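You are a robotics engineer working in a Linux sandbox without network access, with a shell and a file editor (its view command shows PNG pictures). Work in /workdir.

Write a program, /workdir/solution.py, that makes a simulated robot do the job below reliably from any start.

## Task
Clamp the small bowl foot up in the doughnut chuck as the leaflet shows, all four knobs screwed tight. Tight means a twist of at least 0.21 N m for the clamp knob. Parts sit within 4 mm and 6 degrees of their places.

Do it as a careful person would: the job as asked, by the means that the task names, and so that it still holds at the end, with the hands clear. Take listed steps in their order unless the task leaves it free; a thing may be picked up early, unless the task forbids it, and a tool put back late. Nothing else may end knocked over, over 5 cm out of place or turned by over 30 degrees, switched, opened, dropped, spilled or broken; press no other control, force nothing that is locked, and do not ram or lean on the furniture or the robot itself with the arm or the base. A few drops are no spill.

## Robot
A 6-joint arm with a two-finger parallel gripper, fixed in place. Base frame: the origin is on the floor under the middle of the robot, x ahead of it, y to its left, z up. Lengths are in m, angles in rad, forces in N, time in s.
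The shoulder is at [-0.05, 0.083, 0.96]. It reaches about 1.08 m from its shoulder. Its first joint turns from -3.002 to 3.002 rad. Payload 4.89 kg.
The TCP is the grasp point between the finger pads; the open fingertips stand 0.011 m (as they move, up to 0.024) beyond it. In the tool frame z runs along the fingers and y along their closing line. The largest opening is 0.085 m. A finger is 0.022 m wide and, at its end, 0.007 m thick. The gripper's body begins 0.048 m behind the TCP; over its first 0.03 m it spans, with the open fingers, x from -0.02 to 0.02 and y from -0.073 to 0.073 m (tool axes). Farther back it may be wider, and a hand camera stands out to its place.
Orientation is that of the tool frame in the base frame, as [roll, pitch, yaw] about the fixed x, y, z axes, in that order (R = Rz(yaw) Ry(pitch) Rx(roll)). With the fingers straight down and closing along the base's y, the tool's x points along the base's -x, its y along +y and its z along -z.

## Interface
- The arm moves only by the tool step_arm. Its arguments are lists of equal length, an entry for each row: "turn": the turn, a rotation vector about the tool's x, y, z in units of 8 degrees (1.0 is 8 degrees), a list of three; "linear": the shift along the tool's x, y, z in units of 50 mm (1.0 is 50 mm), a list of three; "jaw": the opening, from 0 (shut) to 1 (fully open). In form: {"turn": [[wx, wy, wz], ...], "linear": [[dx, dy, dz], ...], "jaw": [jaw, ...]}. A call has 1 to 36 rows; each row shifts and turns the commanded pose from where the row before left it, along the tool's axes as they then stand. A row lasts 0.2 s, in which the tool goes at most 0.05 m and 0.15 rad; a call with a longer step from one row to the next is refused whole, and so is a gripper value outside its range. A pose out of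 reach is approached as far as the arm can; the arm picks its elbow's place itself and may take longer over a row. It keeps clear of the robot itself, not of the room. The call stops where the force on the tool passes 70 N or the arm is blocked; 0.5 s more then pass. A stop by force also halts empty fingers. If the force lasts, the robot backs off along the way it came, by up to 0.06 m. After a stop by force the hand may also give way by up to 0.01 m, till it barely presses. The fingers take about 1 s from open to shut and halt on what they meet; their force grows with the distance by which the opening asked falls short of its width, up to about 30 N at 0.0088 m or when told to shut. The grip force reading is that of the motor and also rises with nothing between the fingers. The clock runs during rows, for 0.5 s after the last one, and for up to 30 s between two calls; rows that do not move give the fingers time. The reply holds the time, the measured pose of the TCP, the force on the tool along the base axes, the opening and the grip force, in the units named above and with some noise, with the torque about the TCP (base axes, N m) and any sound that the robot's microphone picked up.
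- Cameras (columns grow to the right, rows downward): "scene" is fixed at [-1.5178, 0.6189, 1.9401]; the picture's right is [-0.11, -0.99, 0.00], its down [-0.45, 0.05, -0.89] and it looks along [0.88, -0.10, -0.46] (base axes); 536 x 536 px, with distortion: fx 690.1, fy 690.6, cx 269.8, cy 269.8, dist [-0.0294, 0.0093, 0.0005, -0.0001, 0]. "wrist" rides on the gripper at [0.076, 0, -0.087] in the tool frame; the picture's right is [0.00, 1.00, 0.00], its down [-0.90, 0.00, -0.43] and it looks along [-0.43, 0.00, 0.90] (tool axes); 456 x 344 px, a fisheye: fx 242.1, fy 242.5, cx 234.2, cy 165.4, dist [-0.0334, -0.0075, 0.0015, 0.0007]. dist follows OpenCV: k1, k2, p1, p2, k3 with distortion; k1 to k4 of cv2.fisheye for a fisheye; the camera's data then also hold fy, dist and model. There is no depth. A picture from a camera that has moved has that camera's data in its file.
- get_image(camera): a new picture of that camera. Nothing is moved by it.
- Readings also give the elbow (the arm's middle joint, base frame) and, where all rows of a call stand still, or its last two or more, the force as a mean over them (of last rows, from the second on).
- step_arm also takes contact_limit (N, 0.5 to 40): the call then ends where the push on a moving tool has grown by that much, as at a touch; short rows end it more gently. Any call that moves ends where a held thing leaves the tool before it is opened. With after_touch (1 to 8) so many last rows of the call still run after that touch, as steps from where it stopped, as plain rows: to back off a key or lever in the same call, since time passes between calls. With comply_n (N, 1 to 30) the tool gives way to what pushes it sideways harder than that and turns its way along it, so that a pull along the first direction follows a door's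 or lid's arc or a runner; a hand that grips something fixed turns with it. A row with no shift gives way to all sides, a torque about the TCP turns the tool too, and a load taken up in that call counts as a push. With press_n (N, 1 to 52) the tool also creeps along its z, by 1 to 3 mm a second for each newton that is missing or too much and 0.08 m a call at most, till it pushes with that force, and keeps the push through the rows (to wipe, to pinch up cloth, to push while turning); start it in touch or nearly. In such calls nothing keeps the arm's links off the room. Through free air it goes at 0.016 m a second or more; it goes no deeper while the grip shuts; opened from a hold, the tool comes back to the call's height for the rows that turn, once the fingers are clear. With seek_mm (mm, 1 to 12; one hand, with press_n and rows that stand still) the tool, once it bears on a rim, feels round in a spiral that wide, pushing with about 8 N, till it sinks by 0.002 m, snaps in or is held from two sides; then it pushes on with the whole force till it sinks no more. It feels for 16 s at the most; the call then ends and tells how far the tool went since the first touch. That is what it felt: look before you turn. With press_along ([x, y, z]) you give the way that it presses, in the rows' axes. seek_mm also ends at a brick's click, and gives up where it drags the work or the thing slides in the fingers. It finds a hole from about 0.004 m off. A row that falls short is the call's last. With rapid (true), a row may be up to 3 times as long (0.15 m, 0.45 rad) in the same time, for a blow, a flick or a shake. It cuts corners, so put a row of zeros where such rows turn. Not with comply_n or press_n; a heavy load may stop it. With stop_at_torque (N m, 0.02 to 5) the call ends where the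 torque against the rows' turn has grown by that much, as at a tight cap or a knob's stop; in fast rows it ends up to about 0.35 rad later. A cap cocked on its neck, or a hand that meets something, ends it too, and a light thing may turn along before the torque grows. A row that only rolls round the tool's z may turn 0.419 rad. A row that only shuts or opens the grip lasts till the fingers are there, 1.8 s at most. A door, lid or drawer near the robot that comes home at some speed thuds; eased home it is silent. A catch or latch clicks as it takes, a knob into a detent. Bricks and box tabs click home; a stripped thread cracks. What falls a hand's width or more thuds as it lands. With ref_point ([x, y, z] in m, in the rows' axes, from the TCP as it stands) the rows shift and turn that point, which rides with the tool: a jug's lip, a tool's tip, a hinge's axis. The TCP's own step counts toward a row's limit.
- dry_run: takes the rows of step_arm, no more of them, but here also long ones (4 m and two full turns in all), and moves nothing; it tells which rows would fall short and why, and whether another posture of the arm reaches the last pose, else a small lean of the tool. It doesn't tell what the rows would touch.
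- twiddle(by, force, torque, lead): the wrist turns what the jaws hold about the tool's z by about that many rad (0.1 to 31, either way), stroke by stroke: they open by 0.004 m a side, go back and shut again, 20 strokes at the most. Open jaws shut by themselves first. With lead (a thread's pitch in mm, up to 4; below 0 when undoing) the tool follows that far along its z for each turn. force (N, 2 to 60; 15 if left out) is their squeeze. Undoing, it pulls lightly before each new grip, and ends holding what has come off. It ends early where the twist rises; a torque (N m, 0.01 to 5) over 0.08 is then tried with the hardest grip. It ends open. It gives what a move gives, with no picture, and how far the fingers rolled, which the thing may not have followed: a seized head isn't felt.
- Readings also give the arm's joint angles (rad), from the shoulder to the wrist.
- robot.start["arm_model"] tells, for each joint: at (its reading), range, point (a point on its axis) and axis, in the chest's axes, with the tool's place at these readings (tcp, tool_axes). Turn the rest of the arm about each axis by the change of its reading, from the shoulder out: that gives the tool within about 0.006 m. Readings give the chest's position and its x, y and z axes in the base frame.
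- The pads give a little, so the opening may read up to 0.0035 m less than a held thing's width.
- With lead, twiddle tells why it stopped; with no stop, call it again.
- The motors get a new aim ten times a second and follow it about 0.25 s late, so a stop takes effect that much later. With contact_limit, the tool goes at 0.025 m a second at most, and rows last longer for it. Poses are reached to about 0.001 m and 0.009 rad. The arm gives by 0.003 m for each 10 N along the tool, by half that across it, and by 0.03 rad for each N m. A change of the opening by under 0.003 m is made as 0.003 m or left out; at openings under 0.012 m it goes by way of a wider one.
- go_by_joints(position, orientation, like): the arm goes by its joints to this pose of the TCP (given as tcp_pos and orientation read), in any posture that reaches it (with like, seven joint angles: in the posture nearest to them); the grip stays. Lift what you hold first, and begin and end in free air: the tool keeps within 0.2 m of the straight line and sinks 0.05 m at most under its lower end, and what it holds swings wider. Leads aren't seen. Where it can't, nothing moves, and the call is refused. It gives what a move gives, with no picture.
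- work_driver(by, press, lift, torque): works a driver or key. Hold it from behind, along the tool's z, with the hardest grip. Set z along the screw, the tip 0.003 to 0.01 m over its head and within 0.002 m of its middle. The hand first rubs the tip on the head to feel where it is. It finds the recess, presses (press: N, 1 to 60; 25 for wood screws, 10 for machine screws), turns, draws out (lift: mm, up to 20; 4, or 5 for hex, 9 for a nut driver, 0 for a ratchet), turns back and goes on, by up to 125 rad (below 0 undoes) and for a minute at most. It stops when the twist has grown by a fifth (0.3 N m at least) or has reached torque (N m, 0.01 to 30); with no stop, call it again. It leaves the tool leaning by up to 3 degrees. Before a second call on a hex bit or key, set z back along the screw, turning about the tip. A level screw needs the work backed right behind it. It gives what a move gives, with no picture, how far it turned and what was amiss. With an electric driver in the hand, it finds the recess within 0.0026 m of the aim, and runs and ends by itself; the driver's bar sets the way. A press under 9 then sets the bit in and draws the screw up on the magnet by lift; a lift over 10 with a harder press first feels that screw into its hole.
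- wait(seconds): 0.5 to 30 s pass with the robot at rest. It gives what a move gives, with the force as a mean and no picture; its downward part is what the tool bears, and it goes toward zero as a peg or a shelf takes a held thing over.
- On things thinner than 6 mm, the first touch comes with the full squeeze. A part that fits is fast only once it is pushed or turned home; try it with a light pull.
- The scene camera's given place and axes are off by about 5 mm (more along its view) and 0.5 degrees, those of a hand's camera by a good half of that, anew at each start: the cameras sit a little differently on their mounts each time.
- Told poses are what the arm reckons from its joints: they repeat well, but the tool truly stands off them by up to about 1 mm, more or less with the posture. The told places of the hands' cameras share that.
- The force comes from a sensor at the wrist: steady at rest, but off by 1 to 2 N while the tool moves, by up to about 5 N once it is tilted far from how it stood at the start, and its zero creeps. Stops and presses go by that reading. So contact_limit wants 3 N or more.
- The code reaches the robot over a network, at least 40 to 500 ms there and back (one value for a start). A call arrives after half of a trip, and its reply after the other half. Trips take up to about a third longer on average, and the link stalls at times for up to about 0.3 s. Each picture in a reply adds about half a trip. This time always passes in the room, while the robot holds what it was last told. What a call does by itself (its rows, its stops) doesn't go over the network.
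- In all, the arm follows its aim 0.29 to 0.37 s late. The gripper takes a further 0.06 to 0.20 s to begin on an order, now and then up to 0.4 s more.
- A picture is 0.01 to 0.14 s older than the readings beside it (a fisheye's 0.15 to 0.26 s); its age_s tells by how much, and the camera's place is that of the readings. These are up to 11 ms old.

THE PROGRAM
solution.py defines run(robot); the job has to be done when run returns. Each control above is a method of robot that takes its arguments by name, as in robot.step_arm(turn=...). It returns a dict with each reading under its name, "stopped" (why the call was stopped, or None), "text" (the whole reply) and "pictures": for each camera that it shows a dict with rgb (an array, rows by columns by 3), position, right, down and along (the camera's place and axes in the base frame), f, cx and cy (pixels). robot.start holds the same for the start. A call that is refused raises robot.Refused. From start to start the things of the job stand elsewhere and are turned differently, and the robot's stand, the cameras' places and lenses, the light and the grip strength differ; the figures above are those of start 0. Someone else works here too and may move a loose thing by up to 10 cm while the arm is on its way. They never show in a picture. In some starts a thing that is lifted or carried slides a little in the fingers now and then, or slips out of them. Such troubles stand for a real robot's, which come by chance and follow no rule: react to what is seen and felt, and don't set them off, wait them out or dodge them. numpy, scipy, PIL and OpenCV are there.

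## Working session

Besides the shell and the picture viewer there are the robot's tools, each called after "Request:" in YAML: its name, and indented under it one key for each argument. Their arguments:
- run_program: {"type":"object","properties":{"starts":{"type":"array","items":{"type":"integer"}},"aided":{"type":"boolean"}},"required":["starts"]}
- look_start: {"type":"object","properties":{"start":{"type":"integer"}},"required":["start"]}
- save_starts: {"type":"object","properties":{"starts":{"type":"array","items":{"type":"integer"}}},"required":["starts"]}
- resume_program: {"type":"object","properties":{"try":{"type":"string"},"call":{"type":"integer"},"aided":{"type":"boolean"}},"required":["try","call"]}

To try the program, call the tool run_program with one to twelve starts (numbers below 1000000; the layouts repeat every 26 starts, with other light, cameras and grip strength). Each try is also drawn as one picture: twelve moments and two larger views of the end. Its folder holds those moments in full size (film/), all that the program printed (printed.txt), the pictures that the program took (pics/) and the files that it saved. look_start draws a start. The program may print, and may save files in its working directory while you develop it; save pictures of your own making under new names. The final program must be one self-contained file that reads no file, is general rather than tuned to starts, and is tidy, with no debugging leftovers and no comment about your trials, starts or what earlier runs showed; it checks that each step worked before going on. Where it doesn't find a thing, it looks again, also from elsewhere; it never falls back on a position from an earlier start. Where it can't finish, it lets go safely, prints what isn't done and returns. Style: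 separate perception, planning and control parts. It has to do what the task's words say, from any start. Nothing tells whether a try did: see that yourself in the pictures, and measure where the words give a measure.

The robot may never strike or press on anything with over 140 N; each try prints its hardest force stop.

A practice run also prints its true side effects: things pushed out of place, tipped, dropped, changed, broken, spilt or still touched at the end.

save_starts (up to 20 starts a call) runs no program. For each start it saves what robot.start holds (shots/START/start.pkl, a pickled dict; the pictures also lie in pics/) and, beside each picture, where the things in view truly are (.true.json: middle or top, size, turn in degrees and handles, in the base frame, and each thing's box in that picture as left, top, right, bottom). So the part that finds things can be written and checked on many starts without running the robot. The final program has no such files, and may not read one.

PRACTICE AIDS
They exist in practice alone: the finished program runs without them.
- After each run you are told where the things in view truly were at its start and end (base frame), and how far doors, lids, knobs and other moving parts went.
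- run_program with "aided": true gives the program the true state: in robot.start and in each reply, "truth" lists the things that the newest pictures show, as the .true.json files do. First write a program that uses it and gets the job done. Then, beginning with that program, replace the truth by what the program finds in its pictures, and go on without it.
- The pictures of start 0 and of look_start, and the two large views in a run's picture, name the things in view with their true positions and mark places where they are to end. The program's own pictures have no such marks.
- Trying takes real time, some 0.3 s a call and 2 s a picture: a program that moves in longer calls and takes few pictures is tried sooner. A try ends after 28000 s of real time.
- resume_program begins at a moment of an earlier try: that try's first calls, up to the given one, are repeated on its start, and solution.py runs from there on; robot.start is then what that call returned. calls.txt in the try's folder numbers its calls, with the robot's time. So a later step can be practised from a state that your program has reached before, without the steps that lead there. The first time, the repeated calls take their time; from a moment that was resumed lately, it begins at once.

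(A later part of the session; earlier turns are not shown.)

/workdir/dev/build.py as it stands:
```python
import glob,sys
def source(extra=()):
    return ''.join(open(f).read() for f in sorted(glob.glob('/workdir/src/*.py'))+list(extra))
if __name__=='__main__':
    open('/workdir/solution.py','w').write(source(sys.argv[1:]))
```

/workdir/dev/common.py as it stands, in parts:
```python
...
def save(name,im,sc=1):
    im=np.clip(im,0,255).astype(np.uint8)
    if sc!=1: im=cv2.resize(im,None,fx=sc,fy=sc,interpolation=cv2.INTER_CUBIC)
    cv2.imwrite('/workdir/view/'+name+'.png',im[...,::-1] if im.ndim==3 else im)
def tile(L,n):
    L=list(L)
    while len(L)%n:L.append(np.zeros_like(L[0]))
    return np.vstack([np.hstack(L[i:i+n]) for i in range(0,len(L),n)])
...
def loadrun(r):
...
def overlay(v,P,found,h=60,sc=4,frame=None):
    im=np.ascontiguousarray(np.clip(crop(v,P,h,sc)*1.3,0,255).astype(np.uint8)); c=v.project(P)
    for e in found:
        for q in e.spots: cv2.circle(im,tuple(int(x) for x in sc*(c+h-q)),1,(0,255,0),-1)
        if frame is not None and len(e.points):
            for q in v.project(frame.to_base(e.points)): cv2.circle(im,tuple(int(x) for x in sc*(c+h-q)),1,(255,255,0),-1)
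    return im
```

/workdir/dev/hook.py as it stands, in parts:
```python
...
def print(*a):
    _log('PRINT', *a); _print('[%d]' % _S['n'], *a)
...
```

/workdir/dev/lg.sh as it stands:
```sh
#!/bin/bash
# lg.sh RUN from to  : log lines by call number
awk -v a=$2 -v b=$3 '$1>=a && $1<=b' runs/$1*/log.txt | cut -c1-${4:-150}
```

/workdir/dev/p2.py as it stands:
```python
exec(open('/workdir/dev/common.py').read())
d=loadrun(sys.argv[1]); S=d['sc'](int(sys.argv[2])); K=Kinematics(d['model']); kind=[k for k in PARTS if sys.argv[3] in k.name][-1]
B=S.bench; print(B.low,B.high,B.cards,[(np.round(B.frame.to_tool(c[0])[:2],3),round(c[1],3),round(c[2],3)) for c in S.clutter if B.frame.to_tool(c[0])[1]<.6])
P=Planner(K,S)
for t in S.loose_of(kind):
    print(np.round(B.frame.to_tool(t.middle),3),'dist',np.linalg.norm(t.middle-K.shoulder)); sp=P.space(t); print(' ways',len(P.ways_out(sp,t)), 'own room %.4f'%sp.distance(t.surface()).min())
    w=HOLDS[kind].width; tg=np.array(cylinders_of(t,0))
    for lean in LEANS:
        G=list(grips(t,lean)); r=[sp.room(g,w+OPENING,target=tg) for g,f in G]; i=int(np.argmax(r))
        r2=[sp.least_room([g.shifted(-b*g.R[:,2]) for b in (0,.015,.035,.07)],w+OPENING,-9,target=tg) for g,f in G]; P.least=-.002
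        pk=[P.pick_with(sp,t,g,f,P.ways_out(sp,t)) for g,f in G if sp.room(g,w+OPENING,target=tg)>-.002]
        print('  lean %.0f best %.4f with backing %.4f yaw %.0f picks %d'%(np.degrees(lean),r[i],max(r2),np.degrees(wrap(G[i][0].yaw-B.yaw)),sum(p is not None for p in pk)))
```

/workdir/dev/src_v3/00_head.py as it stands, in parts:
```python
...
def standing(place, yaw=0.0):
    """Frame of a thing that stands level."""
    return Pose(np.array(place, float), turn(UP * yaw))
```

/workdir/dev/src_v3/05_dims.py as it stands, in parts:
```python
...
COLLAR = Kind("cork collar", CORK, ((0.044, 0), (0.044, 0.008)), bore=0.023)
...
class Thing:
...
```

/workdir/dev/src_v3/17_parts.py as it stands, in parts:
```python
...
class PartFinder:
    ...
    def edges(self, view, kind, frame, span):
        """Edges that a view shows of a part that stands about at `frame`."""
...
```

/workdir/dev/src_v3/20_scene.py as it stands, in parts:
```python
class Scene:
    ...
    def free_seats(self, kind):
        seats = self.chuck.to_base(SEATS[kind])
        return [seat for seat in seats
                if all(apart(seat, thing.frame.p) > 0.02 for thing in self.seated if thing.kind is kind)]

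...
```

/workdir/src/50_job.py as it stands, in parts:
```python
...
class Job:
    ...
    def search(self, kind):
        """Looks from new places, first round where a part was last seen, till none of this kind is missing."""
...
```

Request:
run_program:
  starts: [117,118,120,123,124,125,128,96]
  aided: true

```text
start 117: the program ran to its end; ended at 1384 s after 286 calls; force stops 0; side effects: none; picture: runs/027_start117/film.png
truly, at the start (base frame, m): centring block middle [0.87, 0.262, 0.76], turned 78.0 degrees; rim pad middle [0.345, 0.777, 0.744], turned 134.0 degrees; small tenoned bowl middle [0.711, 0.197, 0.77], turned -146.0 degrees; cork collar middle [0.21, 0.677, 0.744], turned 145.0 degrees; clamp ring middle [0.49, 0.539, 0.746], turned -47.0 degrees; stop sleeve middle [0.775, 0.337, 0.771], turned 30.0 degrees; stop sleeve middle [0.6, 0.257, 0.771], turned -45.0 degrees; stop sleeve middle [0.791, 0.08, 0.771], turned -74.0 degrees; stop sleeve middle [0.819, 0.393, 0.771], turned 124.0 degrees; clamp knob middle [0.479, 0.313, 0.749], turned 109.0 degrees; clamp knob middle [0.535, 0.284, 0.749], turned -99.0 degrees; clamp knob middle [0.339, 0.51, 0.749], turned -49.0 degrees; clamp knob middle [0.266, 0.557, 0.749], turned -78.0 degrees
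truly, at the end (base frame, m): rim pad middle [0.62, 0.412, 0.8], turned 133.0 degrees; small tenoned bowl middle [0.621, 0.412, 0.834], turned -143.0 degrees; cork collar middle [0.621, 0.414, 0.854], turned 145.0 degrees; clamp ring middle [0.62, 0.412, 0.864], turned -45.0 degrees; stop sleeve middle [0.621, 0.333, 0.827], turned 60.0 degrees; stop sleeve middle [0.621, 0.491, 0.827], turned -15.0 degrees; stop sleeve middle [0.542, 0.411, 0.827], turned 94.0 degrees; clamp knob middle [0.621, 0.333, 0.88], turned 10.0 degrees; clamp knob middle [0.7, 0.412, 0.88], turned -105.0 degrees; clamp knob middle [0.621, 0.491, 0.88], turned -125.0 degrees; clamp knob middle [0.542, 0.412, 0.88], turned -148.0 degrees; doughnut chuck leaflet middle [0.68, 0.643, 0.887], turned -44.0 degrees
[54] Trying again: the fingers shut to 0 mm instead of 44 mm.
[286] Done: the bowl is clamped and all four knobs are tight.
calls 286 pics 60 cpu 41

start 118: the program ran to its end; ended at 322 s after 127 calls; force stops 0; side effects: none; picture: runs/027_start118/film.png
truly, at the start (base frame, m): centring block middle [0.685, 0.333, 0.76], turned 70.0 degrees; rim pad middle [0.337, 0.803, 0.744], turned 34.0 degrees; small tenoned bowl middle [0.632, 0.184, 0.77], turned -45.0 degrees; cork collar middle [0.223, 0.675, 0.744], turned 96.0 degrees; clamp ring middle [0.379, 0.548, 0.746], turned -41.0 degrees; stop sleeve middle [0.871, 0.235, 0.771], turned 173.0 degrees; stop sleeve middle [0.787, 0.303, 0.771], turned -10.0 degrees; stop sleeve middle [0.528, 0.256, 0.771], turned 34.0 degrees; stop sleeve middle [0.773, 0.23, 0.771], turned -31.0 degrees; clamp knob middle [0.337, 0.375, 0.749], turned -111.0 degrees; clamp knob middle [0.45, 0.299, 0.749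], turned -40.0 degrees; clamp knob middle [0.203, 0.515, 0.749], turned -107.0 degrees; clamp knob middle [0.164, 0.79, 0.749], turned 105.0 degrees; doughnut chuck leaflet middle [0.668, 0.586, 0.887], turned -45.0 degrees
truly, at the end (base frame, m): rim pad middle [0.549, 0.412, 0.8], turned 33.0 degrees; small tenoned bowl middle [0.55, 0.412, 0.834], turned -45.0 degrees; cork collar middle [0.55, 0.413, 0.854], turned 97.0 degrees; clamp ring middle [0.379, 0.548, 0.746], turned -41.0 degrees; stop sleeve middle [0.871, 0.235, 0.771], turned 173.0 degrees; stop sleeve middle [0.787, 0.303, 0.771], turned -10.0 degrees; stop sleeve middle [0.528, 0.256, 0.771], turned 34.0 degrees; stop sleeve middle [0.773, 0.23, 0.771], turned -31.0 degrees; clamp knob middle [0.337, 0.375, 0.749], turned -111.0 degrees; clamp knob middle [0.45, 0.299, 0.749], turned -40.0 degrees; clamp knob middle [0.203, 0.515, 0.749], turned -107.0 degrees; clamp knob middle [0.164, 0.79, 0.749], turned 105.0 degrees; doughnut chuck leaflet middle [0.668, 0.586, 0.887], turned -45.0 degrees
[58] Trying again: the part left the fingers.
[123] Trying again: the cork collar is not seen to sit on its seat.
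[126] Stopped: the hand has no room to take the cork collar. Not done: cork collar, stop sleeve, clamp ring, clamp knob.
calls 127 pics 37 cpu 38

start 120: the program ran to its end; ended at 1464 s after 303 calls; force stops 0; side effects: none; picture: runs/027_start120/film.png
truly, at the start (base frame, m): centring block middle [0.931, 0.362, 0.76], turned -71.0 degrees; rim pad middle [0.294, 0.826, 0.744], turned 66.0 degrees; small tenoned bowl middle [0.606, 0.257, 0.77], turned -50.0 degrees; cork collar middle [0.16, 0.708, 0.744], turned -164.0 degrees; clamp ring middle [0.397, 0.625, 0.746], turned -30.0 degrees; stop sleeve middle [0.686, 0.177, 0.771], turned -39.0 degrees; stop sleeve middle [0.723, 0.111, 0.771], turned -94.0 degrees; stop sleeve middle [0.796, 0.386, 0.771], turned -81.0 degrees; stop sleeve middle [0.735, 0.185, 0.771], turned 170.0 degrees; clamp knob middle [0.485, 0.495, 0.749], turned 150.0 degrees; clamp knob middle [0.461, 0.367, 0.749], turned -79.0 degrees; clamp knob middle [0.269, 0.519, 0.749], turned 126.0 degrees
truly, at the end (base frame, m): rim pad middle [0.586, 0.447, 0.8], turned 68.0 degrees; small tenoned bowl middle [0.586, 0.448, 0.834], turned -50.0 degrees; cork collar middle [0.586, 0.448, 0.854], turned -166.0 degrees; clamp ring middle [0.585, 0.448, 0.864], turned -45.0 degrees; stop sleeve middle [0.506, 0.447, 0.827], turned -69.0 degrees; stop sleeve middle [0.585, 0.526, 0.827], turned 41.0 degrees; stop sleeve middle [0.586, 0.368, 0.827], turned -130.0 degrees; clamp knob middle [0.585, 0.526, 0.88], turned -20.0 degrees; clamp knob middle [0.664, 0.447, 0.88], turned 145.0 degrees; clamp knob middle [0.506, 0.447, 0.88], turned -150.0 degrees; clamp knob middle [0.585, 0.368, 0.88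], turned 91.0 degrees; doughnut chuck leaflet middle [0.704, 0.618, 0.887], turned -45.0 degrees
[303] Done: the bowl is clamped and all four knobs are tight.
calls 303 pics 62 cpu 33

start 123: the program ran to its end; ended at 1325 s after 298 calls; force stops 0; side effects: none; picture: runs/027_start123/film.png
truly, at the start (base frame, m): centring block middle [0.792, 0.198, 0.76], turned -156.0 degrees; rim pad middle [0.392, 0.878, 0.744], turned 108.0 degrees; small tenoned bowl middle [0.662, 0.277, 0.77], turned 130.0 degrees; cork collar middle [0.321, 0.693, 0.744], turned -65.0 degrees; clamp ring middle [0.553, 0.578, 0.746], turned -57.0 degrees; stop sleeve middle [0.875, 0.289, 0.771], turned 16.0 degrees; stop sleeve middle [0.95, 0.357, 0.771], turned 76.0 degrees; stop sleeve middle [0.788, 0.074, 0.771], turned 0.0 degrees; stop sleeve middle [0.805, 0.438, 0.771], turned 112.0 degrees; clamp knob middle [0.514, 0.392, 0.749], turned 173.0 degrees; clamp knob middle [0.412, 0.505, 0.749], turned -54.0 degrees; clamp knob middle [0.569, 0.364, 0.749], turned -158.0 degrees; clamp knob middle [0.407, 0.636, 0.749], turned 127.0 degrees
truly, at the end (base frame, m): rim pad middle [0.657, 0.447, 0.8], turned 123.0 degrees; small tenoned bowl middle [0.656, 0.447, 0.834], turned 126.0 degrees; clamp ring middle [0.656, 0.447, 0.864], turned -45.0 degrees; stop sleeve middle [0.577, 0.447, 0.827], turned 31.0 degrees; stop sleeve middle [0.657, 0.526, 0.827], turned 121.0 degrees; stop sleeve middle [0.656, 0.368, 0.827], turned 142.0 degrees; clamp knob middle [0.735, 0.447, 0.88], turned 74.0 degrees; clamp knob middle [0.656, 0.526, 0.88], turned -78.0 degrees; clamp knob middle [0.567, 0.444, 0.749], turned -158.0 degrees; clamp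 knob middle [0.577, 0.447, 0.88], turned 50.0 degrees; doughnut chuck leaflet middle [0.764, 0.626, 0.887], turned -45.0 degrees
[63] Trying again: the fingers shut to 0 mm instead of 32 mm.
[296] Trying again: the hand touched something on its way.
[296] While putting the clamp knob down: no clear way for the arm.
[296] While putting the clamp knob down: no clear way for the arm.
[296] While putting the clamp knob down: no clear way for the arm.
[296] Stopped: no place to put the clamp knob down. Not done: clamp knob.
[296] While putting the clamp knob down: no clear way for the arm.
[296] While putting the clamp knob down: no clear way for the arm.
[296] While putting the clamp knob down: no clear way for the arm.
calls 298 pics 74 cpu 92

start 124: the program ran to its end; ended at 1476 s after 314 calls; force stops 0; side effects: none; picture: runs/027_start124/film.png
truly, at the start (base frame, m): centring block middle [0.318, -0.796, 0.76], turned -152.0 degrees; rim pad middle [0.769, -0.396, 0.744], turned 163.0 degrees; small tenoned bowl middle [0.221, -0.692, 0.77], turned 147.0 degrees; cork collar middle [0.68, -0.242, 0.744], turned -137.0 degrees; clamp ring middle [0.56, -0.522, 0.746], turned -135.0 degrees; stop sleeve middle [0.081, -0.903, 0.771], turned 174.0 degrees; stop sleeve middle [0.095, -0.845, 0.771], turned -85.0 degrees; stop sleeve middle [0.159, -0.786, 0.771], turned 129.0 degrees; clamp knob middle [0.281, -0.582, 0.749], turned 16.0 degrees; clamp knob middle [0.393, -0.496, 0.749], turned -16.0 degrees; clamp knob middle [0.399, -0.396, 0.749], turned -155.0 degrees; clamp knob middle [0.602, -0.362, 0.749], turned 156.0 degrees; shaft guide middle [0.751, -0.161, 0.744], turned -135.0 degrees; mill spring middle [0.772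, -0.098, 0.748], turned -135.0 degrees
truly, at the end (base frame, m): rim pad middle [0.377, -0.657, 0.8], turned 162.0 degrees; small tenoned bowl middle [0.376, -0.657, 0.834], turned 147.0 degrees; cork collar middle [0.375, -0.657, 0.854], turned -136.0 degrees; clamp ring middle [0.376, -0.657, 0.864], turned -135.0 degrees; stop sleeve middle [0.376, -0.577, 0.827], turned -85.0 degrees; stop sleeve middle [0.297, -0.657, 0.827], turned 159.0 degrees; stop sleeve middle [0.455, -0.656, 0.827], turned -174.0 degrees; clamp knob middle [0.376, -0.577, 0.88], turned -57.0 degrees; clamp knob middle [0.297, -0.656, 0.88], turned -95.0 degrees; clamp knob middle [0.376, -0.735, 0.88], turned 131.0 degrees; clamp knob middle [0.455, -0.656, 0.88], turned 68.0 degrees; doughnut chuck leaflet middle [0.555, -0.764, 0.887], turned -135.0 degrees
[68] Trying again: the part left the fingers.
[314] Done: the bowl is clamped and all four knobs are tight.
calls 314 pics 66 cpu 43

start 125: the program ran to its end; ended at 269 s after 109 calls; force stops 0; side effects: none; picture: runs/027_start125/film.png
truly, at the start (base frame, m): centring block middle [0.719, 0.256, 0.76], turned 54.0 degrees; rim pad middle [0.365, 0.782, 0.744], turned -99.0 degrees; small tenoned bowl middle [0.923, 0.234, 0.77], turned -143.0 degrees; cork collar middle [0.261, 0.644, 0.744], turned 63.0 degrees; clamp ring middle [0.575, 0.576, 0.746], turned -45.0 degrees; stop sleeve middle [0.879, 0.099, 0.771], turned 7.0 degrees; stop sleeve middle [0.83, 0.119, 0.771], turned 75.0 degrees; stop sleeve middle [0.814, 0.164, 0.771], turned -7.0 degrees; stop sleeve middle [0.801, 0.326, 0.771], turned -162.0 degrees; clamp knob middle [0.59, 0.328, 0.749], turned 52.0 degrees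; clamp knob middle [0.382, 0.517, 0.749], turned -6.0 degrees; clamp knob middle [0.527, 0.338, 0.749], turned -49.0 degrees; clamp knob middle [0.489, 0.449, 0.749], turned -95.0 degrees; shaft guide middle [0.197, 0.786, 0.744], turned -45.0 degrees; mill spring middle [0.133, 0.808, 0.748], turned -45.0 degrees
truly, at the end (base frame, m): rim pad middle [0.692, 0.411, 0.8], turned -97.0 degrees; small tenoned bowl middle [0.692, 0.412, 0.834], turned -83.0 degrees; cork collar middle [0.692, 0.412, 0.854], turned 64.0 degrees; clamp ring middle [0.575, 0.576, 0.746], turned -45.0 degrees; stop sleeve middle [0.879, 0.099, 0.771], turned 7.0 degrees; stop sleeve middle [0.83, 0.119, 0.771], turned 75.0 degrees; stop sleeve middle [0.814, 0.164, 0.771], turned -7.0 degrees; stop sleeve middle [0.801, 0.326, 0.771], turned -162.0 degrees; clamp knob middle [0.542, 0.412, 0.749], turned 21.0 degrees; clamp knob middle [0.382, 0.517, 0.749], turned -6.0 degrees; clamp knob middle [0.527, 0.338, 0.749], turned -49.0 degrees; clamp knob middle [0.489, 0.449, 0.749], turned -95.0 degrees; doughnut chuck leaflet middle [0.799, 0.59, 0.887], turned -45.0 degrees
[22] Trying again: the fingers shut to 0 mm instead of 32 mm.
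[105] Trying again: the cork collar is not seen to sit on its seat.
[108] Stopped: the hand has no room to take the cork collar. Not done: cork collar, stop sleeve, clamp ring, clamp knob.
calls 109 pics 27 cpu 27

start 128: the program ran to its end; ended at 1555 s after 327 calls; force stops 0; side effects: none; picture: runs/027_start128/film.png
truly, at the start (base frame, m): centring block middle [0.763, 0.356, 0.76], turned -111.0 degrees; rim pad middle [0.373, 0.755, 0.744], turned -70.0 degrees; small tenoned bowl middle [0.67, 0.212, 0.77], turned -156.0 degrees; cork collar middle [0.2, 0.69, 0.744], turned -8.0 degrees; clamp ring middle [0.514, 0.546, 0.746], turned 52.0 degrees; stop sleeve middle [0.768, 0.115, 0.771], turned -82.0 degrees; stop sleeve middle [0.563, 0.278, 0.771], turned -122.0 degrees; stop sleeve middle [0.817, 0.135, 0.771], turned -78.0 degrees; stop sleeve middle [0.917, 0.223, 0.771], turned 177.0 degrees; clamp knob middle [0.481, 0.384, 0.749], turned -133.0 degrees; clamp knob middle [0.267, 0.518, 0.749], turned 55.0 degrees; clamp knob middle [0.32, 0.603, 0.749], turned 112.0 degrees; clamp knob middle [0.375, 0.458, 0.749], turned 103.0 degrees
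truly, at the end (base frame, m): rim pad middle [0.621, 0.413, 0.8], turned -86.0 degrees; small tenoned bowl middle [0.621, 0.412, 0.834], turned -156.0 degrees; cork collar middle [0.621, 0.412, 0.854], turned -8.0 degrees; clamp ring middle [0.621, 0.411, 0.864], turned 45.0 degrees; stop sleeve middle [0.541, 0.412, 0.827], turned -82.0 degrees; stop sleeve middle [0.621, 0.333, 0.827], turned -18.0 degrees; stop sleeve middle [0.621, 0.491, 0.827], turned 117.0 degrees; clamp knob middle [0.621, 0.333, 0.88], turned -155.0 degrees; clamp knob middle [0.621, 0.491, 0.88], turned -23.0 degrees; clamp knob middle [0.7, 0.412, 0.88], turned 32.0 degrees; clamp knob middle [0.542, 0.412, 0.88], turned 24.0 degrees; doughnut chuck leaflet middle [0.739, 0.59, 0.887], turned -45.0 degrees
[80] Trying again: the part left the fingers.
[327] Done: the bowl is clamped and all four knobs are tight.
calls 327 pics 74 cpu 54

start 96: the program ran to its end; ended at 1415 s after 277 calls; force stops 0; side effects: none; picture: runs/027_start96/film.png
truly, at the start (base frame, m): centring block middle [0.779, 0.291, 0.76], turned -135.0 degrees; rim pad middle [0.419, 0.771, 0.744], turned 35.0 degrees; small tenoned bowl middle [0.613, 0.217, 0.77], turned 47.0 degrees; cork collar middle [0.286, 0.682, 0.744], turned -89.0 degrees; clamp ring middle [0.549, 0.505, 0.746], turned -135.0 degrees; stop sleeve middle [0.898, 0.251, 0.771], turned 96.0 degrees; stop sleeve middle [0.844, 0.114, 0.771], turned 13.0 degrees; stop sleeve middle [0.915, 0.363, 0.771], turned 106.0 degrees; stop sleeve middle [0.857, 0.186, 0.771], turned 120.0 degrees; clamp knob middle [0.516, 0.337, 0.749], turned -166.0 degrees; clamp knob middle [0.412, 0.403, 0.749], turned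 31.0 degrees; clamp knob middle [0.395, 0.597, 0.749], turned -148.0 degrees; clamp knob middle [0.337, 0.556, 0.749], turned -156.0 degrees
truly, at the end (base frame, m): rim pad middle [0.656, 0.376, 0.8], turned 34.0 degrees; small tenoned bowl middle [0.657, 0.376, 0.834], turned 47.0 degrees; cork collar middle [0.657, 0.377, 0.854], turned -90.0 degrees; clamp ring middle [0.656, 0.376, 0.864], turned -135.0 degrees; stop sleeve middle [0.656, 0.298, 0.827], turned 126.0 degrees; stop sleeve middle [0.578, 0.376, 0.827], turned 28.0 degrees; stop sleeve middle [0.657, 0.455, 0.827], turned 91.0 degrees; clamp knob middle [0.656, 0.297, 0.88], turned -134.0 degrees; clamp knob middle [0.577, 0.376, 0.88], turned -40.0 degrees; clamp knob middle [0.735, 0.376, 0.88], turned 170.0 degrees; clamp knob middle [0.656, 0.455, 0.88], turned 118.0 degrees; doughnut chuck leaflet middle [0.764, 0.555, 0.887], turned -45.0 degrees
[277] Done: the bowl is clamped and all four knobs are tight.
calls 277 pics 58 cpu 38
```

```bash
cd /workdir; dev/lg.sh 027_start118 118 127 | cut -c1-190; echo; dev/lg.sh 027_start125 100 109 | cut -c1-190; echo;  dev/lg.sh 027_start123 54 64 | cut -c1-190;  dev/lg.sh 027_start123 288 298 | cut -c1-190; grep -h "SEATED cork" runs/02[5-7]*/log.txt | cut -c1-150
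```

```text
118  296.9    step 3  [0.5271 0.4343 0.9209] gap 0.0227 F [0.3 0.6 0.1]    
119  299.7    step 13 {'contact_limit': 4} [0.527  0.4344 0.8877] gap 0.0227 F [0.5 0.  1.1] in row 11: the force on the tool changed by as much as wa
119  299.7 LOWER True 10.3 mm
120  300.7    step 1 {'contact_limit': 15} [0.527  0.4344 0.8877] gap 0.0227 F [0.8 0.  1. ]    
121  302.2    step 3  [0.5269 0.4344 0.8877] gap 0.0297 F [ 0.2 -0.3  0.3]    
122  304.7    step 9 {'contact_limit': 10} [0.5269 0.4345 0.9213] gap 0.0297 F [ 0.2  0.5 -0.3]    
123  304.7 LOOK 35 confirm
123  304.7 SEATED cork collar off [-1.3  1.   0.3] hits 37 share 0.45 tilt 1.5 yaw 0.2 fit-true [-0.8 -0.5  0.7] tilt 0 yaw 97.0
123  304.7 PRINT Trying again: the cork collar is not seen to sit on its seat.
124  307.9    step 11  [0.4766 0.3514 1.0395] gap 0.0297 F [-0.8  0.5  0.5]    
125  310.0    step 3  [0.4766 0.3514 1.0394] gap 0.0847 F [-0.4  0.6  0.3]    
126  310.0 LOOK 36 search
126  310.0 LEAD cork collar [0.012 0.    0.094] 1
126  310.0 TRACES hits 46 share 0.57 tilt 6.4 yaw 161.2 fit-true [1.2 1.6 2.5] tilt 0 yaw 97.0 [0.003 0.002 0.117] fill 0.27
126  310.0 PRINT Stopped: the hand has no room to take the cork collar. Not done: cork collar, stop sleeve, clamp ring, clamp knob.
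127  322.3    step 7  [0.3947 0.3963 1.0605] gap 0.0847 F [0.6 0.2 0.2]    

100  244.9    step 3  [0.6683 0.4342 0.9215] gap 0.0232 F [ 0.1 -0.2 -0.4]    
101  247.6    step 12 {'contact_limit': 4} [0.6681 0.4343 0.8879] gap 0.0232 F [-0.1  0.   0.6] in row 10: the force on the tool changed by as much as
101  247.6 LOWER True 9.4 mm
102  248.5    step 1 {'contact_limit': 15} [0.6681 0.4343 0.8879] gap 0.0232 F [-0.6  0.   0.3]    
103  250.2    step 3  [0.668  0.4343 0.8879] gap 0.0304 F [-0.2 -0.1 -0.1]    
104  252.6    step 9 {'contact_limit': 10} [0.668  0.4344 0.9225] gap 0.0304 F [-0.2  0.5 -0.5]    
105  252.6 LOOK 25 confirm
105  252.6 SEATED cork collar off [-5.4 -2.6  1.4] hits 35 share 0.33 tilt 14.1 yaw -0.9 fit-true [-5.7 -3.2  1.4] tilt 0 yaw 64.0
105  252.6 PRINT Trying again: the cork collar is not seen to sit on its seat.
106  256.0    step 12  [0.6035 0.3388 1.0392] gap 0.0304 F [-0.6  0.8  0.3]    
107  258.0    step 3  [0.6035 0.3388 1.0391] gap 0.0848 F [-0.6  0.9  0.3]    
108  258.0 LOOK 26 search
108  258.0 LEAD cork collar [ 0.011 -0.001  0.094] 1
108  258.0 TRACES hits 47 share 0.90 tilt 5.4 yaw 163.0 fit-true [-1.7  0.8  3.4] tilt 0 yaw 64.0 [0.    0.002 0.117] fill 0.28
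108  258.0 PRINT Stopped: the hand has no room to take the cork collar. Not done: cork collar, stop sleeve, clamp ring, clamp knob.
109  269.3    step 7  [0.5366 0.3983 1.0603] gap 0.0848 F [-0.2 -0.1 -0.7]    

 54  179.3    step 36  [0.718  0.1173 0.9495] gap 0.0853 F [-0.6  0.6 -0.4]    
 55  179.3 LOOK 26 search
 55  179.3 TAKE clamp knob [-0.121  0.002  0.009] tilt 0 lean 0 yaw -0 seats False cost 0.0013
 56  186.9    step 26  [0.5693 0.3621 0.8381] gap 0.0853 F [-0.6 -0.3  0.1]    
 57  189.0    step 3  [0.5693 0.3622 0.8382] gap 0.0437 F [-0.3 -0.3 -0.1]    
 58  189.0 LOOK 27 take
 58  189.0 ADJ [0.5 1.5 0. ] fit-true [ 1.6 -0.2  0. ] tilt 0 yaw -158.0
 59  191.1    step 3  [0.5699 0.3641 0.838 ] gap 0.0437 F [-0.6 -0.1  0. ]    
 60  195.6    step 18 {'contact_limit': 6} [0.57   0.3645 0.7677] gap 0.0433 F [-0.2  0.  -0.4]    
 61  197.6    step 3  [0.5699 0.3645 0.7677] gap 0.0000 F [-0.5  0.3 -0.6]    
 62  199.7    step 3  [0.5699 0.3645 0.7677] gap 0.0433 F [-0.4  0.2 -0.4]    
 63  202.2    step 8  [0.5697 0.3643 0.8377] gap 0.0433 F [-0.3 -0.1 -0.7]    
 63  202.2 PRINT Trying again: the fingers shut to 0 mm instead of 32 mm.
 64  209.9    step 34  [0.5648 0.3609 0.9477] gap 0.0433 F [-0.6  0.1 -0.2]    
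288 1274.1 LOOK 72 confirm
288 1274.1 SEATED clamp knob off [-0.5 -0.   1.4] hits 48 share 0.73 tilt 0.0 yaw -15.1 fit-true [ 0.5 -0.3  0.5] tilt 0 yaw 74.0
288 1274.1 TAKE clamp knob [-0.064  0.062  0.009] tilt 0 lean 54 yaw 135 seats False cost 0.0400
289 1286.3    step 36  [0.5593 0.4452 0.9699] gap 0.0477 F [-1.2  0.3 -0.3]    
290 1292.4    step 26  [0.4954 0.4446 0.8088] gap 0.0477 F [ 0.5 -1.1 -1.3]    
291 1293.9    step 3  [0.4953 0.4446 0.8087] gap 0.0437 F [ 0.5 -1.  -1.1]    
292 1293.9 LOOK 73 take
292 1293.9 ADJ [-0.6 -0.6  0. ] fit-true [0.9 0.4 0. ] tilt 0 yaw -158.0
293 1295.9    step 3  [0.4953 0.4446 0.8088] gap 0.0437 F [ 0.6 -1.3 -1.1]    
294 1300.4    step 18 {'contact_limit': 6} [0.5519 0.4444 0.7669] gap 0.0433 F [ 0.1 -1.3 -1.1]    
295 1302.3    step 3  [0.5519 0.4444 0.767 ] gap 0.0319 F [ 0.  -0.8 -1.2]    
296 1304.1    step 4 {'contact_limit': 15} [0.5512 0.4445 0.773 ] gap 0.0319 F [-1.5 -1.  -5.2] in row 4: the force on the tool changed by as much as 
296 1304.1 PRINT Trying again: the hand touched something on its way.
296 1304.1 PRINT While putting the clamp knob down: no clear way for the arm.
296 1304.1 PRINT While putting the clamp knob down: no clear way for the arm.
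296 1304.1 PRINT While putting the clamp knob down: no clear way for the arm.
296 1304.1 PRINT Stopped: no place to put the clamp knob down. Not done: clamp knob.
296 1304.1 PRINT While putting the clamp knob down: no clear way for the arm.
296 1304.1 PRINT While putting the clamp knob down: no clear way for the arm.
296 1304.1 PRINT While putting the clamp knob down: no clear way for the arm.
297 1323.1    step 9 {'contact_limit': 4.0} [0.5518 0.4442 0.7671] gap 0.0319 F [ 0.  -0.8 -0.7] in row 4: the force on the tool changed by as much as
298 1325.0    step 3  [0.5518 0.4442 0.7671] gap 0.0437 F [ 0.2 -1.  -1.4]    
126  346.0 SEATED cork collar off [-0.1 -1.  -0.6] hits 65 share 0.81 tilt 1.6 yaw 0.0 fit-true [ 1.   1.1 -0.6] tilt 0 yaw -161.0
107  290.5 SEATED cork collar off [-0.6  0.8 -0.8] hits 61 share 0.78 tilt 1.8 yaw -0.0 fit-true [-0.8 -0.7 -0.8] tilt 0 yaw 129.0
129  302.2 SEATED cork collar off [-0.2 -0.  -0.9] hits 59 share 0.77 tilt 2.2 yaw 0.0 fit-true [-0.7  1.1 -0.9] tilt 0 yaw -22.0
 82  210.9 SEATED cork collar off [-0.5  0.9 -1.1] hits 62 share 0.78 tilt 2.8 yaw -0.0 fit-true [-1.1  0.2 -1.1] tilt 0 yaw -90.0
174  506.4 SEATED cork collar off [-1.2  1.8 -1.1] hits 60 share 0.76 tilt 2.8 yaw 165.0 fit-true [-0.3  0.6 -1.1] tilt 180 yaw -150.0
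 81  226.3 SEATED cork collar off [ 0.9  1.1 -0.7] hits 53 share 0.80 tilt 2.3 yaw -0.1 fit-true [-0.2  0.6 -0.8] tilt 0 yaw 24.0
169  507.8 SEATED cork collar off [ 0.4  0.3 -0.5] hits 58 share 0.78 tilt 2.2 yaw -0.0 fit-true [-0.4  0.3 -0.4] tilt 0 yaw -152.0
 79  193.2 SEATED cork collar off [ 0.1  0.4 -0.9] hits 60 share 0.75 tilt 2.4 yaw 0.0 fit-true [ 0.9  0.4 -0.9] tilt 0 yaw -27.0
145  383.3 SEATED cork collar off [-1.7  0.  -0.2] hits 64 share 0.78 tilt 1.6 yaw 0.0 fit-true [ 0.3 -0.1 -0.2] tilt 0 yaw 156.0
 81  213.1 SEATED cork collar off [ 0.1 -1.5 -0.9] hits 66 share 0.78 tilt 2.6 yaw 0.0 fit-true [-1.   0.4 -1. ] tilt 0 yaw -23.0
102  260.7 SEATED cork collar off [-1.2  1.4 -0.7] hits 63 share 0.80 tilt 2.8 yaw -0.0 fit-true [-0.1  0.2 -0.7] tilt 0 yaw -90.0
108  302.0 SEATED cork collar off [-0.5  1.2 -1. ] hits 62 share 0.78 tilt 3.1 yaw -0.0 fit-true [-0.8 -0.4 -1.1] tilt 0 yaw 139.0
 91  228.5 SEATED cork collar off [-0.6  1.3 -0.1] hits 46 share 0.55 tilt 2.5 yaw 0.0 fit-true [-0.7 -0.7 -0.1] tilt 0 yaw 145.0
123  304.7 SEATED cork collar off [-1.3  1.   0.3] hits 37 share 0.45 tilt 1.5 yaw 0.2 fit-true [-0.8 -0.5  0.7] tilt 0 yaw 97.0
108  277.2 SEATED cork collar off [-0.4  1.8 -0.8] hits 63 share 0.84 tilt 2.2 yaw -0.0 fit-true [-1.3  0.7 -0.7] tilt 0 yaw -166.0
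136  394.9 SEATED cork collar off [-0.8  0.4 -0.9] hits 65 share 0.79 tilt 2.5 yaw -0.1 fit-true [ 0.3  0.2 -0.8] tilt 0 yaw -65.0
111  274.8 SEATED cork collar off [-1.3 -0.2 -0.6] hits 60 share 0.73 tilt 2.4 yaw 0.1 fit-true [ 0.6  0.8 -0.6] tilt 0 yaw -136.0
105  252.6 SEATED cork collar off [-5.4 -2.6  1.4] hits 35 share 0.33 tilt 14.1 yaw -0.9 fit-true [-5.7 -3.2  1.4] tilt 0 yaw 64.0
127  333.2 SEATED cork collar off [ 0.2  0.2 -1.4] hits 62 share 0.78 tilt 3.0 yaw 0.1 fit-true [-0.6  0.4 -1.4] tilt 0 yaw -8.0
 80  208.0 SEATED cork collar off [ 0.8  1.  -1.4] hits 57 share 0.77 tilt 3.1 yaw -0.1 fit-true [-0.2 -0.3 -1.5] tilt 0 yaw -90.0
```

```bash
cd /workdir; export OMP_NUM_THREADS=1 OPENBLAS_NUM_THREADS=1; cat > dev/t32.py <<'E'
exec(open('/workdir/dev/common.py').read())
ims=[]
for r,i in (('027_start118',35),('027_start125',25),('027_start117',None),('027_start120',None)):
    d=loadrun(r)
    if i is None: i=[k for k,s in enumerate(d['shots']) if s['tag']=='confirm'][2]
    v=d['view'](i); S=d['sc'](i); t=Thing(COLLAR,standing(S.free_seats(COLLAR)[0]))
    found=d['finder'].edges(v,COLLAR,t.frame,6)
    print([(len(e.points),e.sought) for e in found])
    ims.append(overlay(v,t.middle,found,75,3,t.frame))
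save('a',tile(ims,2))
E
python3 dev/t32.py; python3 dev/p2.py 027_start123 72 knob
```

```text
[(41, 48), (0, 0), (0, 0), (3, 23), (0, 0), (0, 0)]
[(42, 49), (0, 0), (0, 0), (0, 23), (0, 0), (0, 0)]
[(45, 51), (0, 0), (0, 0), (2, 23), (0, 0), (0, 0)]
[(44, 50), (0, 0), (0, 0), (12, 24), (0, 0), (0, 0)]
[-0.2   -0.395] [0.27 0.98] [(np.float64(0.14000000000000004), np.float64(-0.16), np.float64(0.265)), (np.float64(0.1499999999999997), np.float64(0.64), np.float64(0.9349999999999999))] [(array([-0.172, -0.183]), 0.021, 0.084), (array([-0.166, -0.372]), 0.01, 0.031)]
[-0.064  0.062  0.009] dist 0.7078748630079397
 ways 5 own room 0.0191
  lean 0 best -0.0093 with backing -0.0093 yaw -45 picks 0
  lean 12 best -0.0100 with backing -0.0100 yaw -45 picks 0
  lean 24 best -0.0079 with backing -0.0079 yaw -45 picks 0
  lean 35 best -0.0019 with backing -0.0026 yaw -45 picks 0
  lean 45 best 0.0006 with backing 0.0006 yaw -45 picks 0
  lean 54 best 0.0035 with backing 0.0029 yaw 135 picks 0
  lean 64 best 0.0045 with backing 0.0039 yaw 120 picks 0
```

View /workdir/view/a.png

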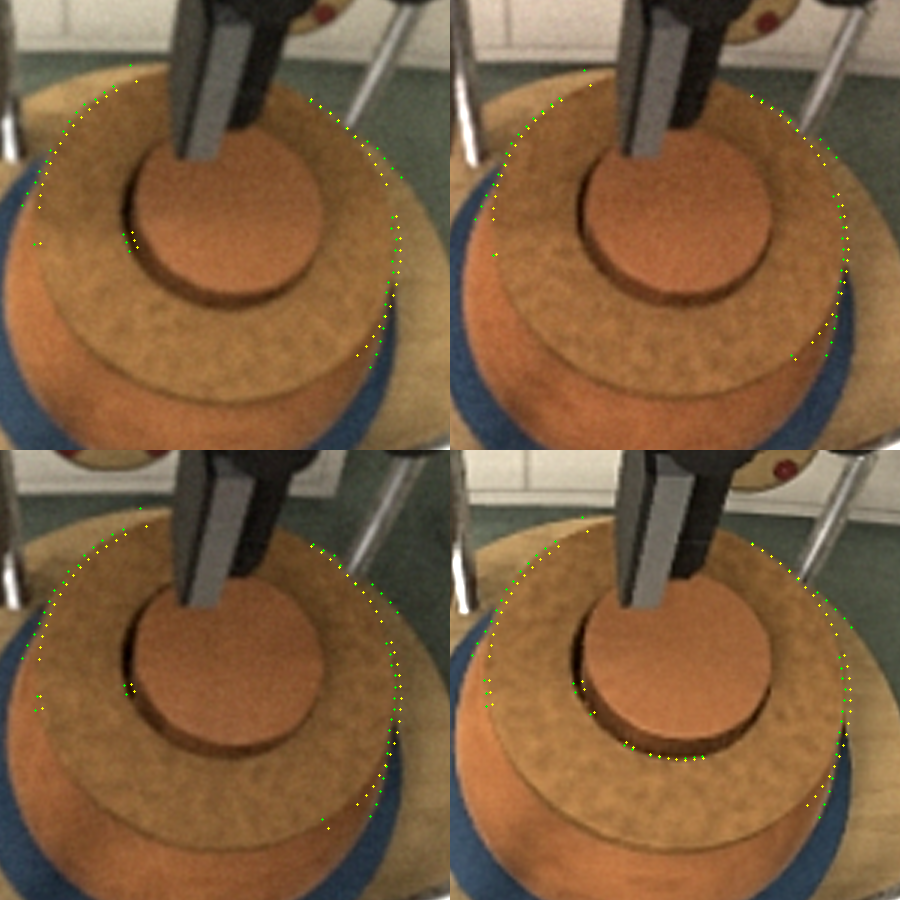

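```bash
cd /workdir; python3 - <<'E'
import re,glob,numpy as np,collections
D=collections.defaultdict(list); L=collections.defaultdict(list); H=collections.defaultdict(list)
for f in glob.glob('runs/02[5-7]_*/log.txt'):
    last=None
    for l in open(f):
        m=re.search(r'SEATED (.*) off \[(.*?)\] hits (\d+) share (\S+) tilt (\S+)',l)
        if m:
            o=[float(x) for x in m[2].split()]; D[m[1]].append((np.hypot(*o[:2]),o[2],int(m[3]),float(m[4]),float(m[5])))
        m=re.search(r'HELD (.*) moved \[(.*?)\] hits (\d+) share (\S+) tilt (\S+).*fit-true \[(.*?)\]',l)
        if m:
            last=m[1]; o=[float(x) for x in m[6].split()]; H[last].append((np.hypot(*o[:2]),o[2],int(m[3]),float(m[4]),float(m[5])))
        m=re.search(r'LOWER (\w+) (\S+) mm',l)
        if m: L[last].append(float(m[2]))
np.set_printoptions(precision=2,suppress=True)
for n,T in (('seated',D),('held',H)):
  for k,v in T.items(): v=np.array(v); print(n,k.ljust(15),len(v),'min',v.min(0),'med',np.median(v,0),'max',v.max(0),'bad',np.sum((v[:,2]<18)|(v[:,3]<.5)))
for k,v in L.items(): print(k,len(v),np.percentile(v,[0,10,50,90,100]))
E
```

```text
seated centring block  4 min [ 0.14 -1.1  45.    0.73  0.  ] med [ 0.47 -1.   54.5   0.89  0.  ] max [ 0.76 -0.9  60.    0.98  0.  ] bad 0
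seated rim pad         19 min [ 0.14 -1.6  63.    0.87  0.  ] med [ 0.7  -1.   70.    0.96  0.4 ] max [ 1.55 -0.1  79.    1.    0.8 ] bad 0
seated bowl            20 min [ 0.    0.1  78.    0.87  0.  ] med [ 0.76  0.5  82.5   0.92  0.  ] max [ 1.52  0.9  89.    0.99  0.  ] bad 0
seated cork collar     20 min [ 0.2  -1.4  35.    0.33  1.5 ] med [ 1.31 -0.8  60.5   0.78  2.45] max [ 5.99  1.4  66.    0.84 14.1 ] bad 2
seated stop sleeve     15 min [ 0.45 -6.6  21.    0.33  0.  ] med [ 1.58  3.   33.    0.52  0.  ] max [ 4.19  6.8  46.    0.72  0.  ] bad 6
seated clamp ring      17 min [  0.1   -0.1  122.     0.63   0.5 ] med [  0.64   0.2  128.     0.68   0.6 ] max [  1.41   0.5  138.     0.73   0.8 ] bad 0
seated clamp knob      131 min [ 0.   -0.9  44.    0.67  0.  ] med [ 0.5   1.4  52.    0.79  0.  ] max [ 1.57  3.   64.    0.97  0.  ] bad 0
held centring block  45 min [ 0.2  -1.2  24.    0.65  0.  ] med [ 0.82 -0.2  30.    0.89  0.1 ] max [ 2.83  0.9  36.    1.    6.2 ] bad 0
held rim pad         43 min [ 0.1  -0.8  57.    0.49  0.  ] med [ 0.8   0.1  68.    0.72  0.  ] max [ 2.06  0.8  80.    0.83  0.3 ] bad 1
held bowl            41 min [ 0.1  -0.3  40.    0.66  0.  ] med [ 0.86  0.4  51.    0.85  0.  ] max [ 1.91  1.5  61.    1.    0.4 ] bad 0
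held cork collar     42 min [ 0.2  -1.7  34.    0.47  0.  ] med [ 0.83 -0.2  50.5   0.75  0.  ] max [ 2.48  0.9  60.    0.9  43.8 ] bad 2
held stop sleeve     145 min [  0.14 -13.6    5.     0.15   0.  ] med [ 0.82  0.2  20.    0.62  0.1 ] max [ 4.52  1.6  27.    0.87  0.4 ] bad 52
held clamp knob      145 min [ 0.1  -0.9  20.    0.51  0.  ] med [ 0.71  0.1  26.    0.6   0.  ] max [ 2.31  1.3  36.    1.    0.4 ] bad 0
held clamp ring      34 min [ 0.32 -0.7  88.    0.63  0.  ] med [  0.64   0.2  103.     0.71   0.3 ] max [  1.97   1.3  120.     0.83   1.2 ] bad 0
centring block 20 [-1.3  -0.83 -0.2   3.26  6.  ]
rim pad 19 [12.9  13.08 14.   15.36 16.1 ]
bowl 20 [-0.2  -0.01  0.3   0.72  0.9 ]
cork collar 20 [ 8.3   9.    9.9  10.93 11.2 ]
stop sleeve 73 [-0.5  -0.1   0.4   1.08 83.6 ]
clamp ring 17 [-0.1   0.3   0.7   1.16  1.6 ]
clamp knob 68 [7.1  7.87 8.3  8.7  9.2 ]
```

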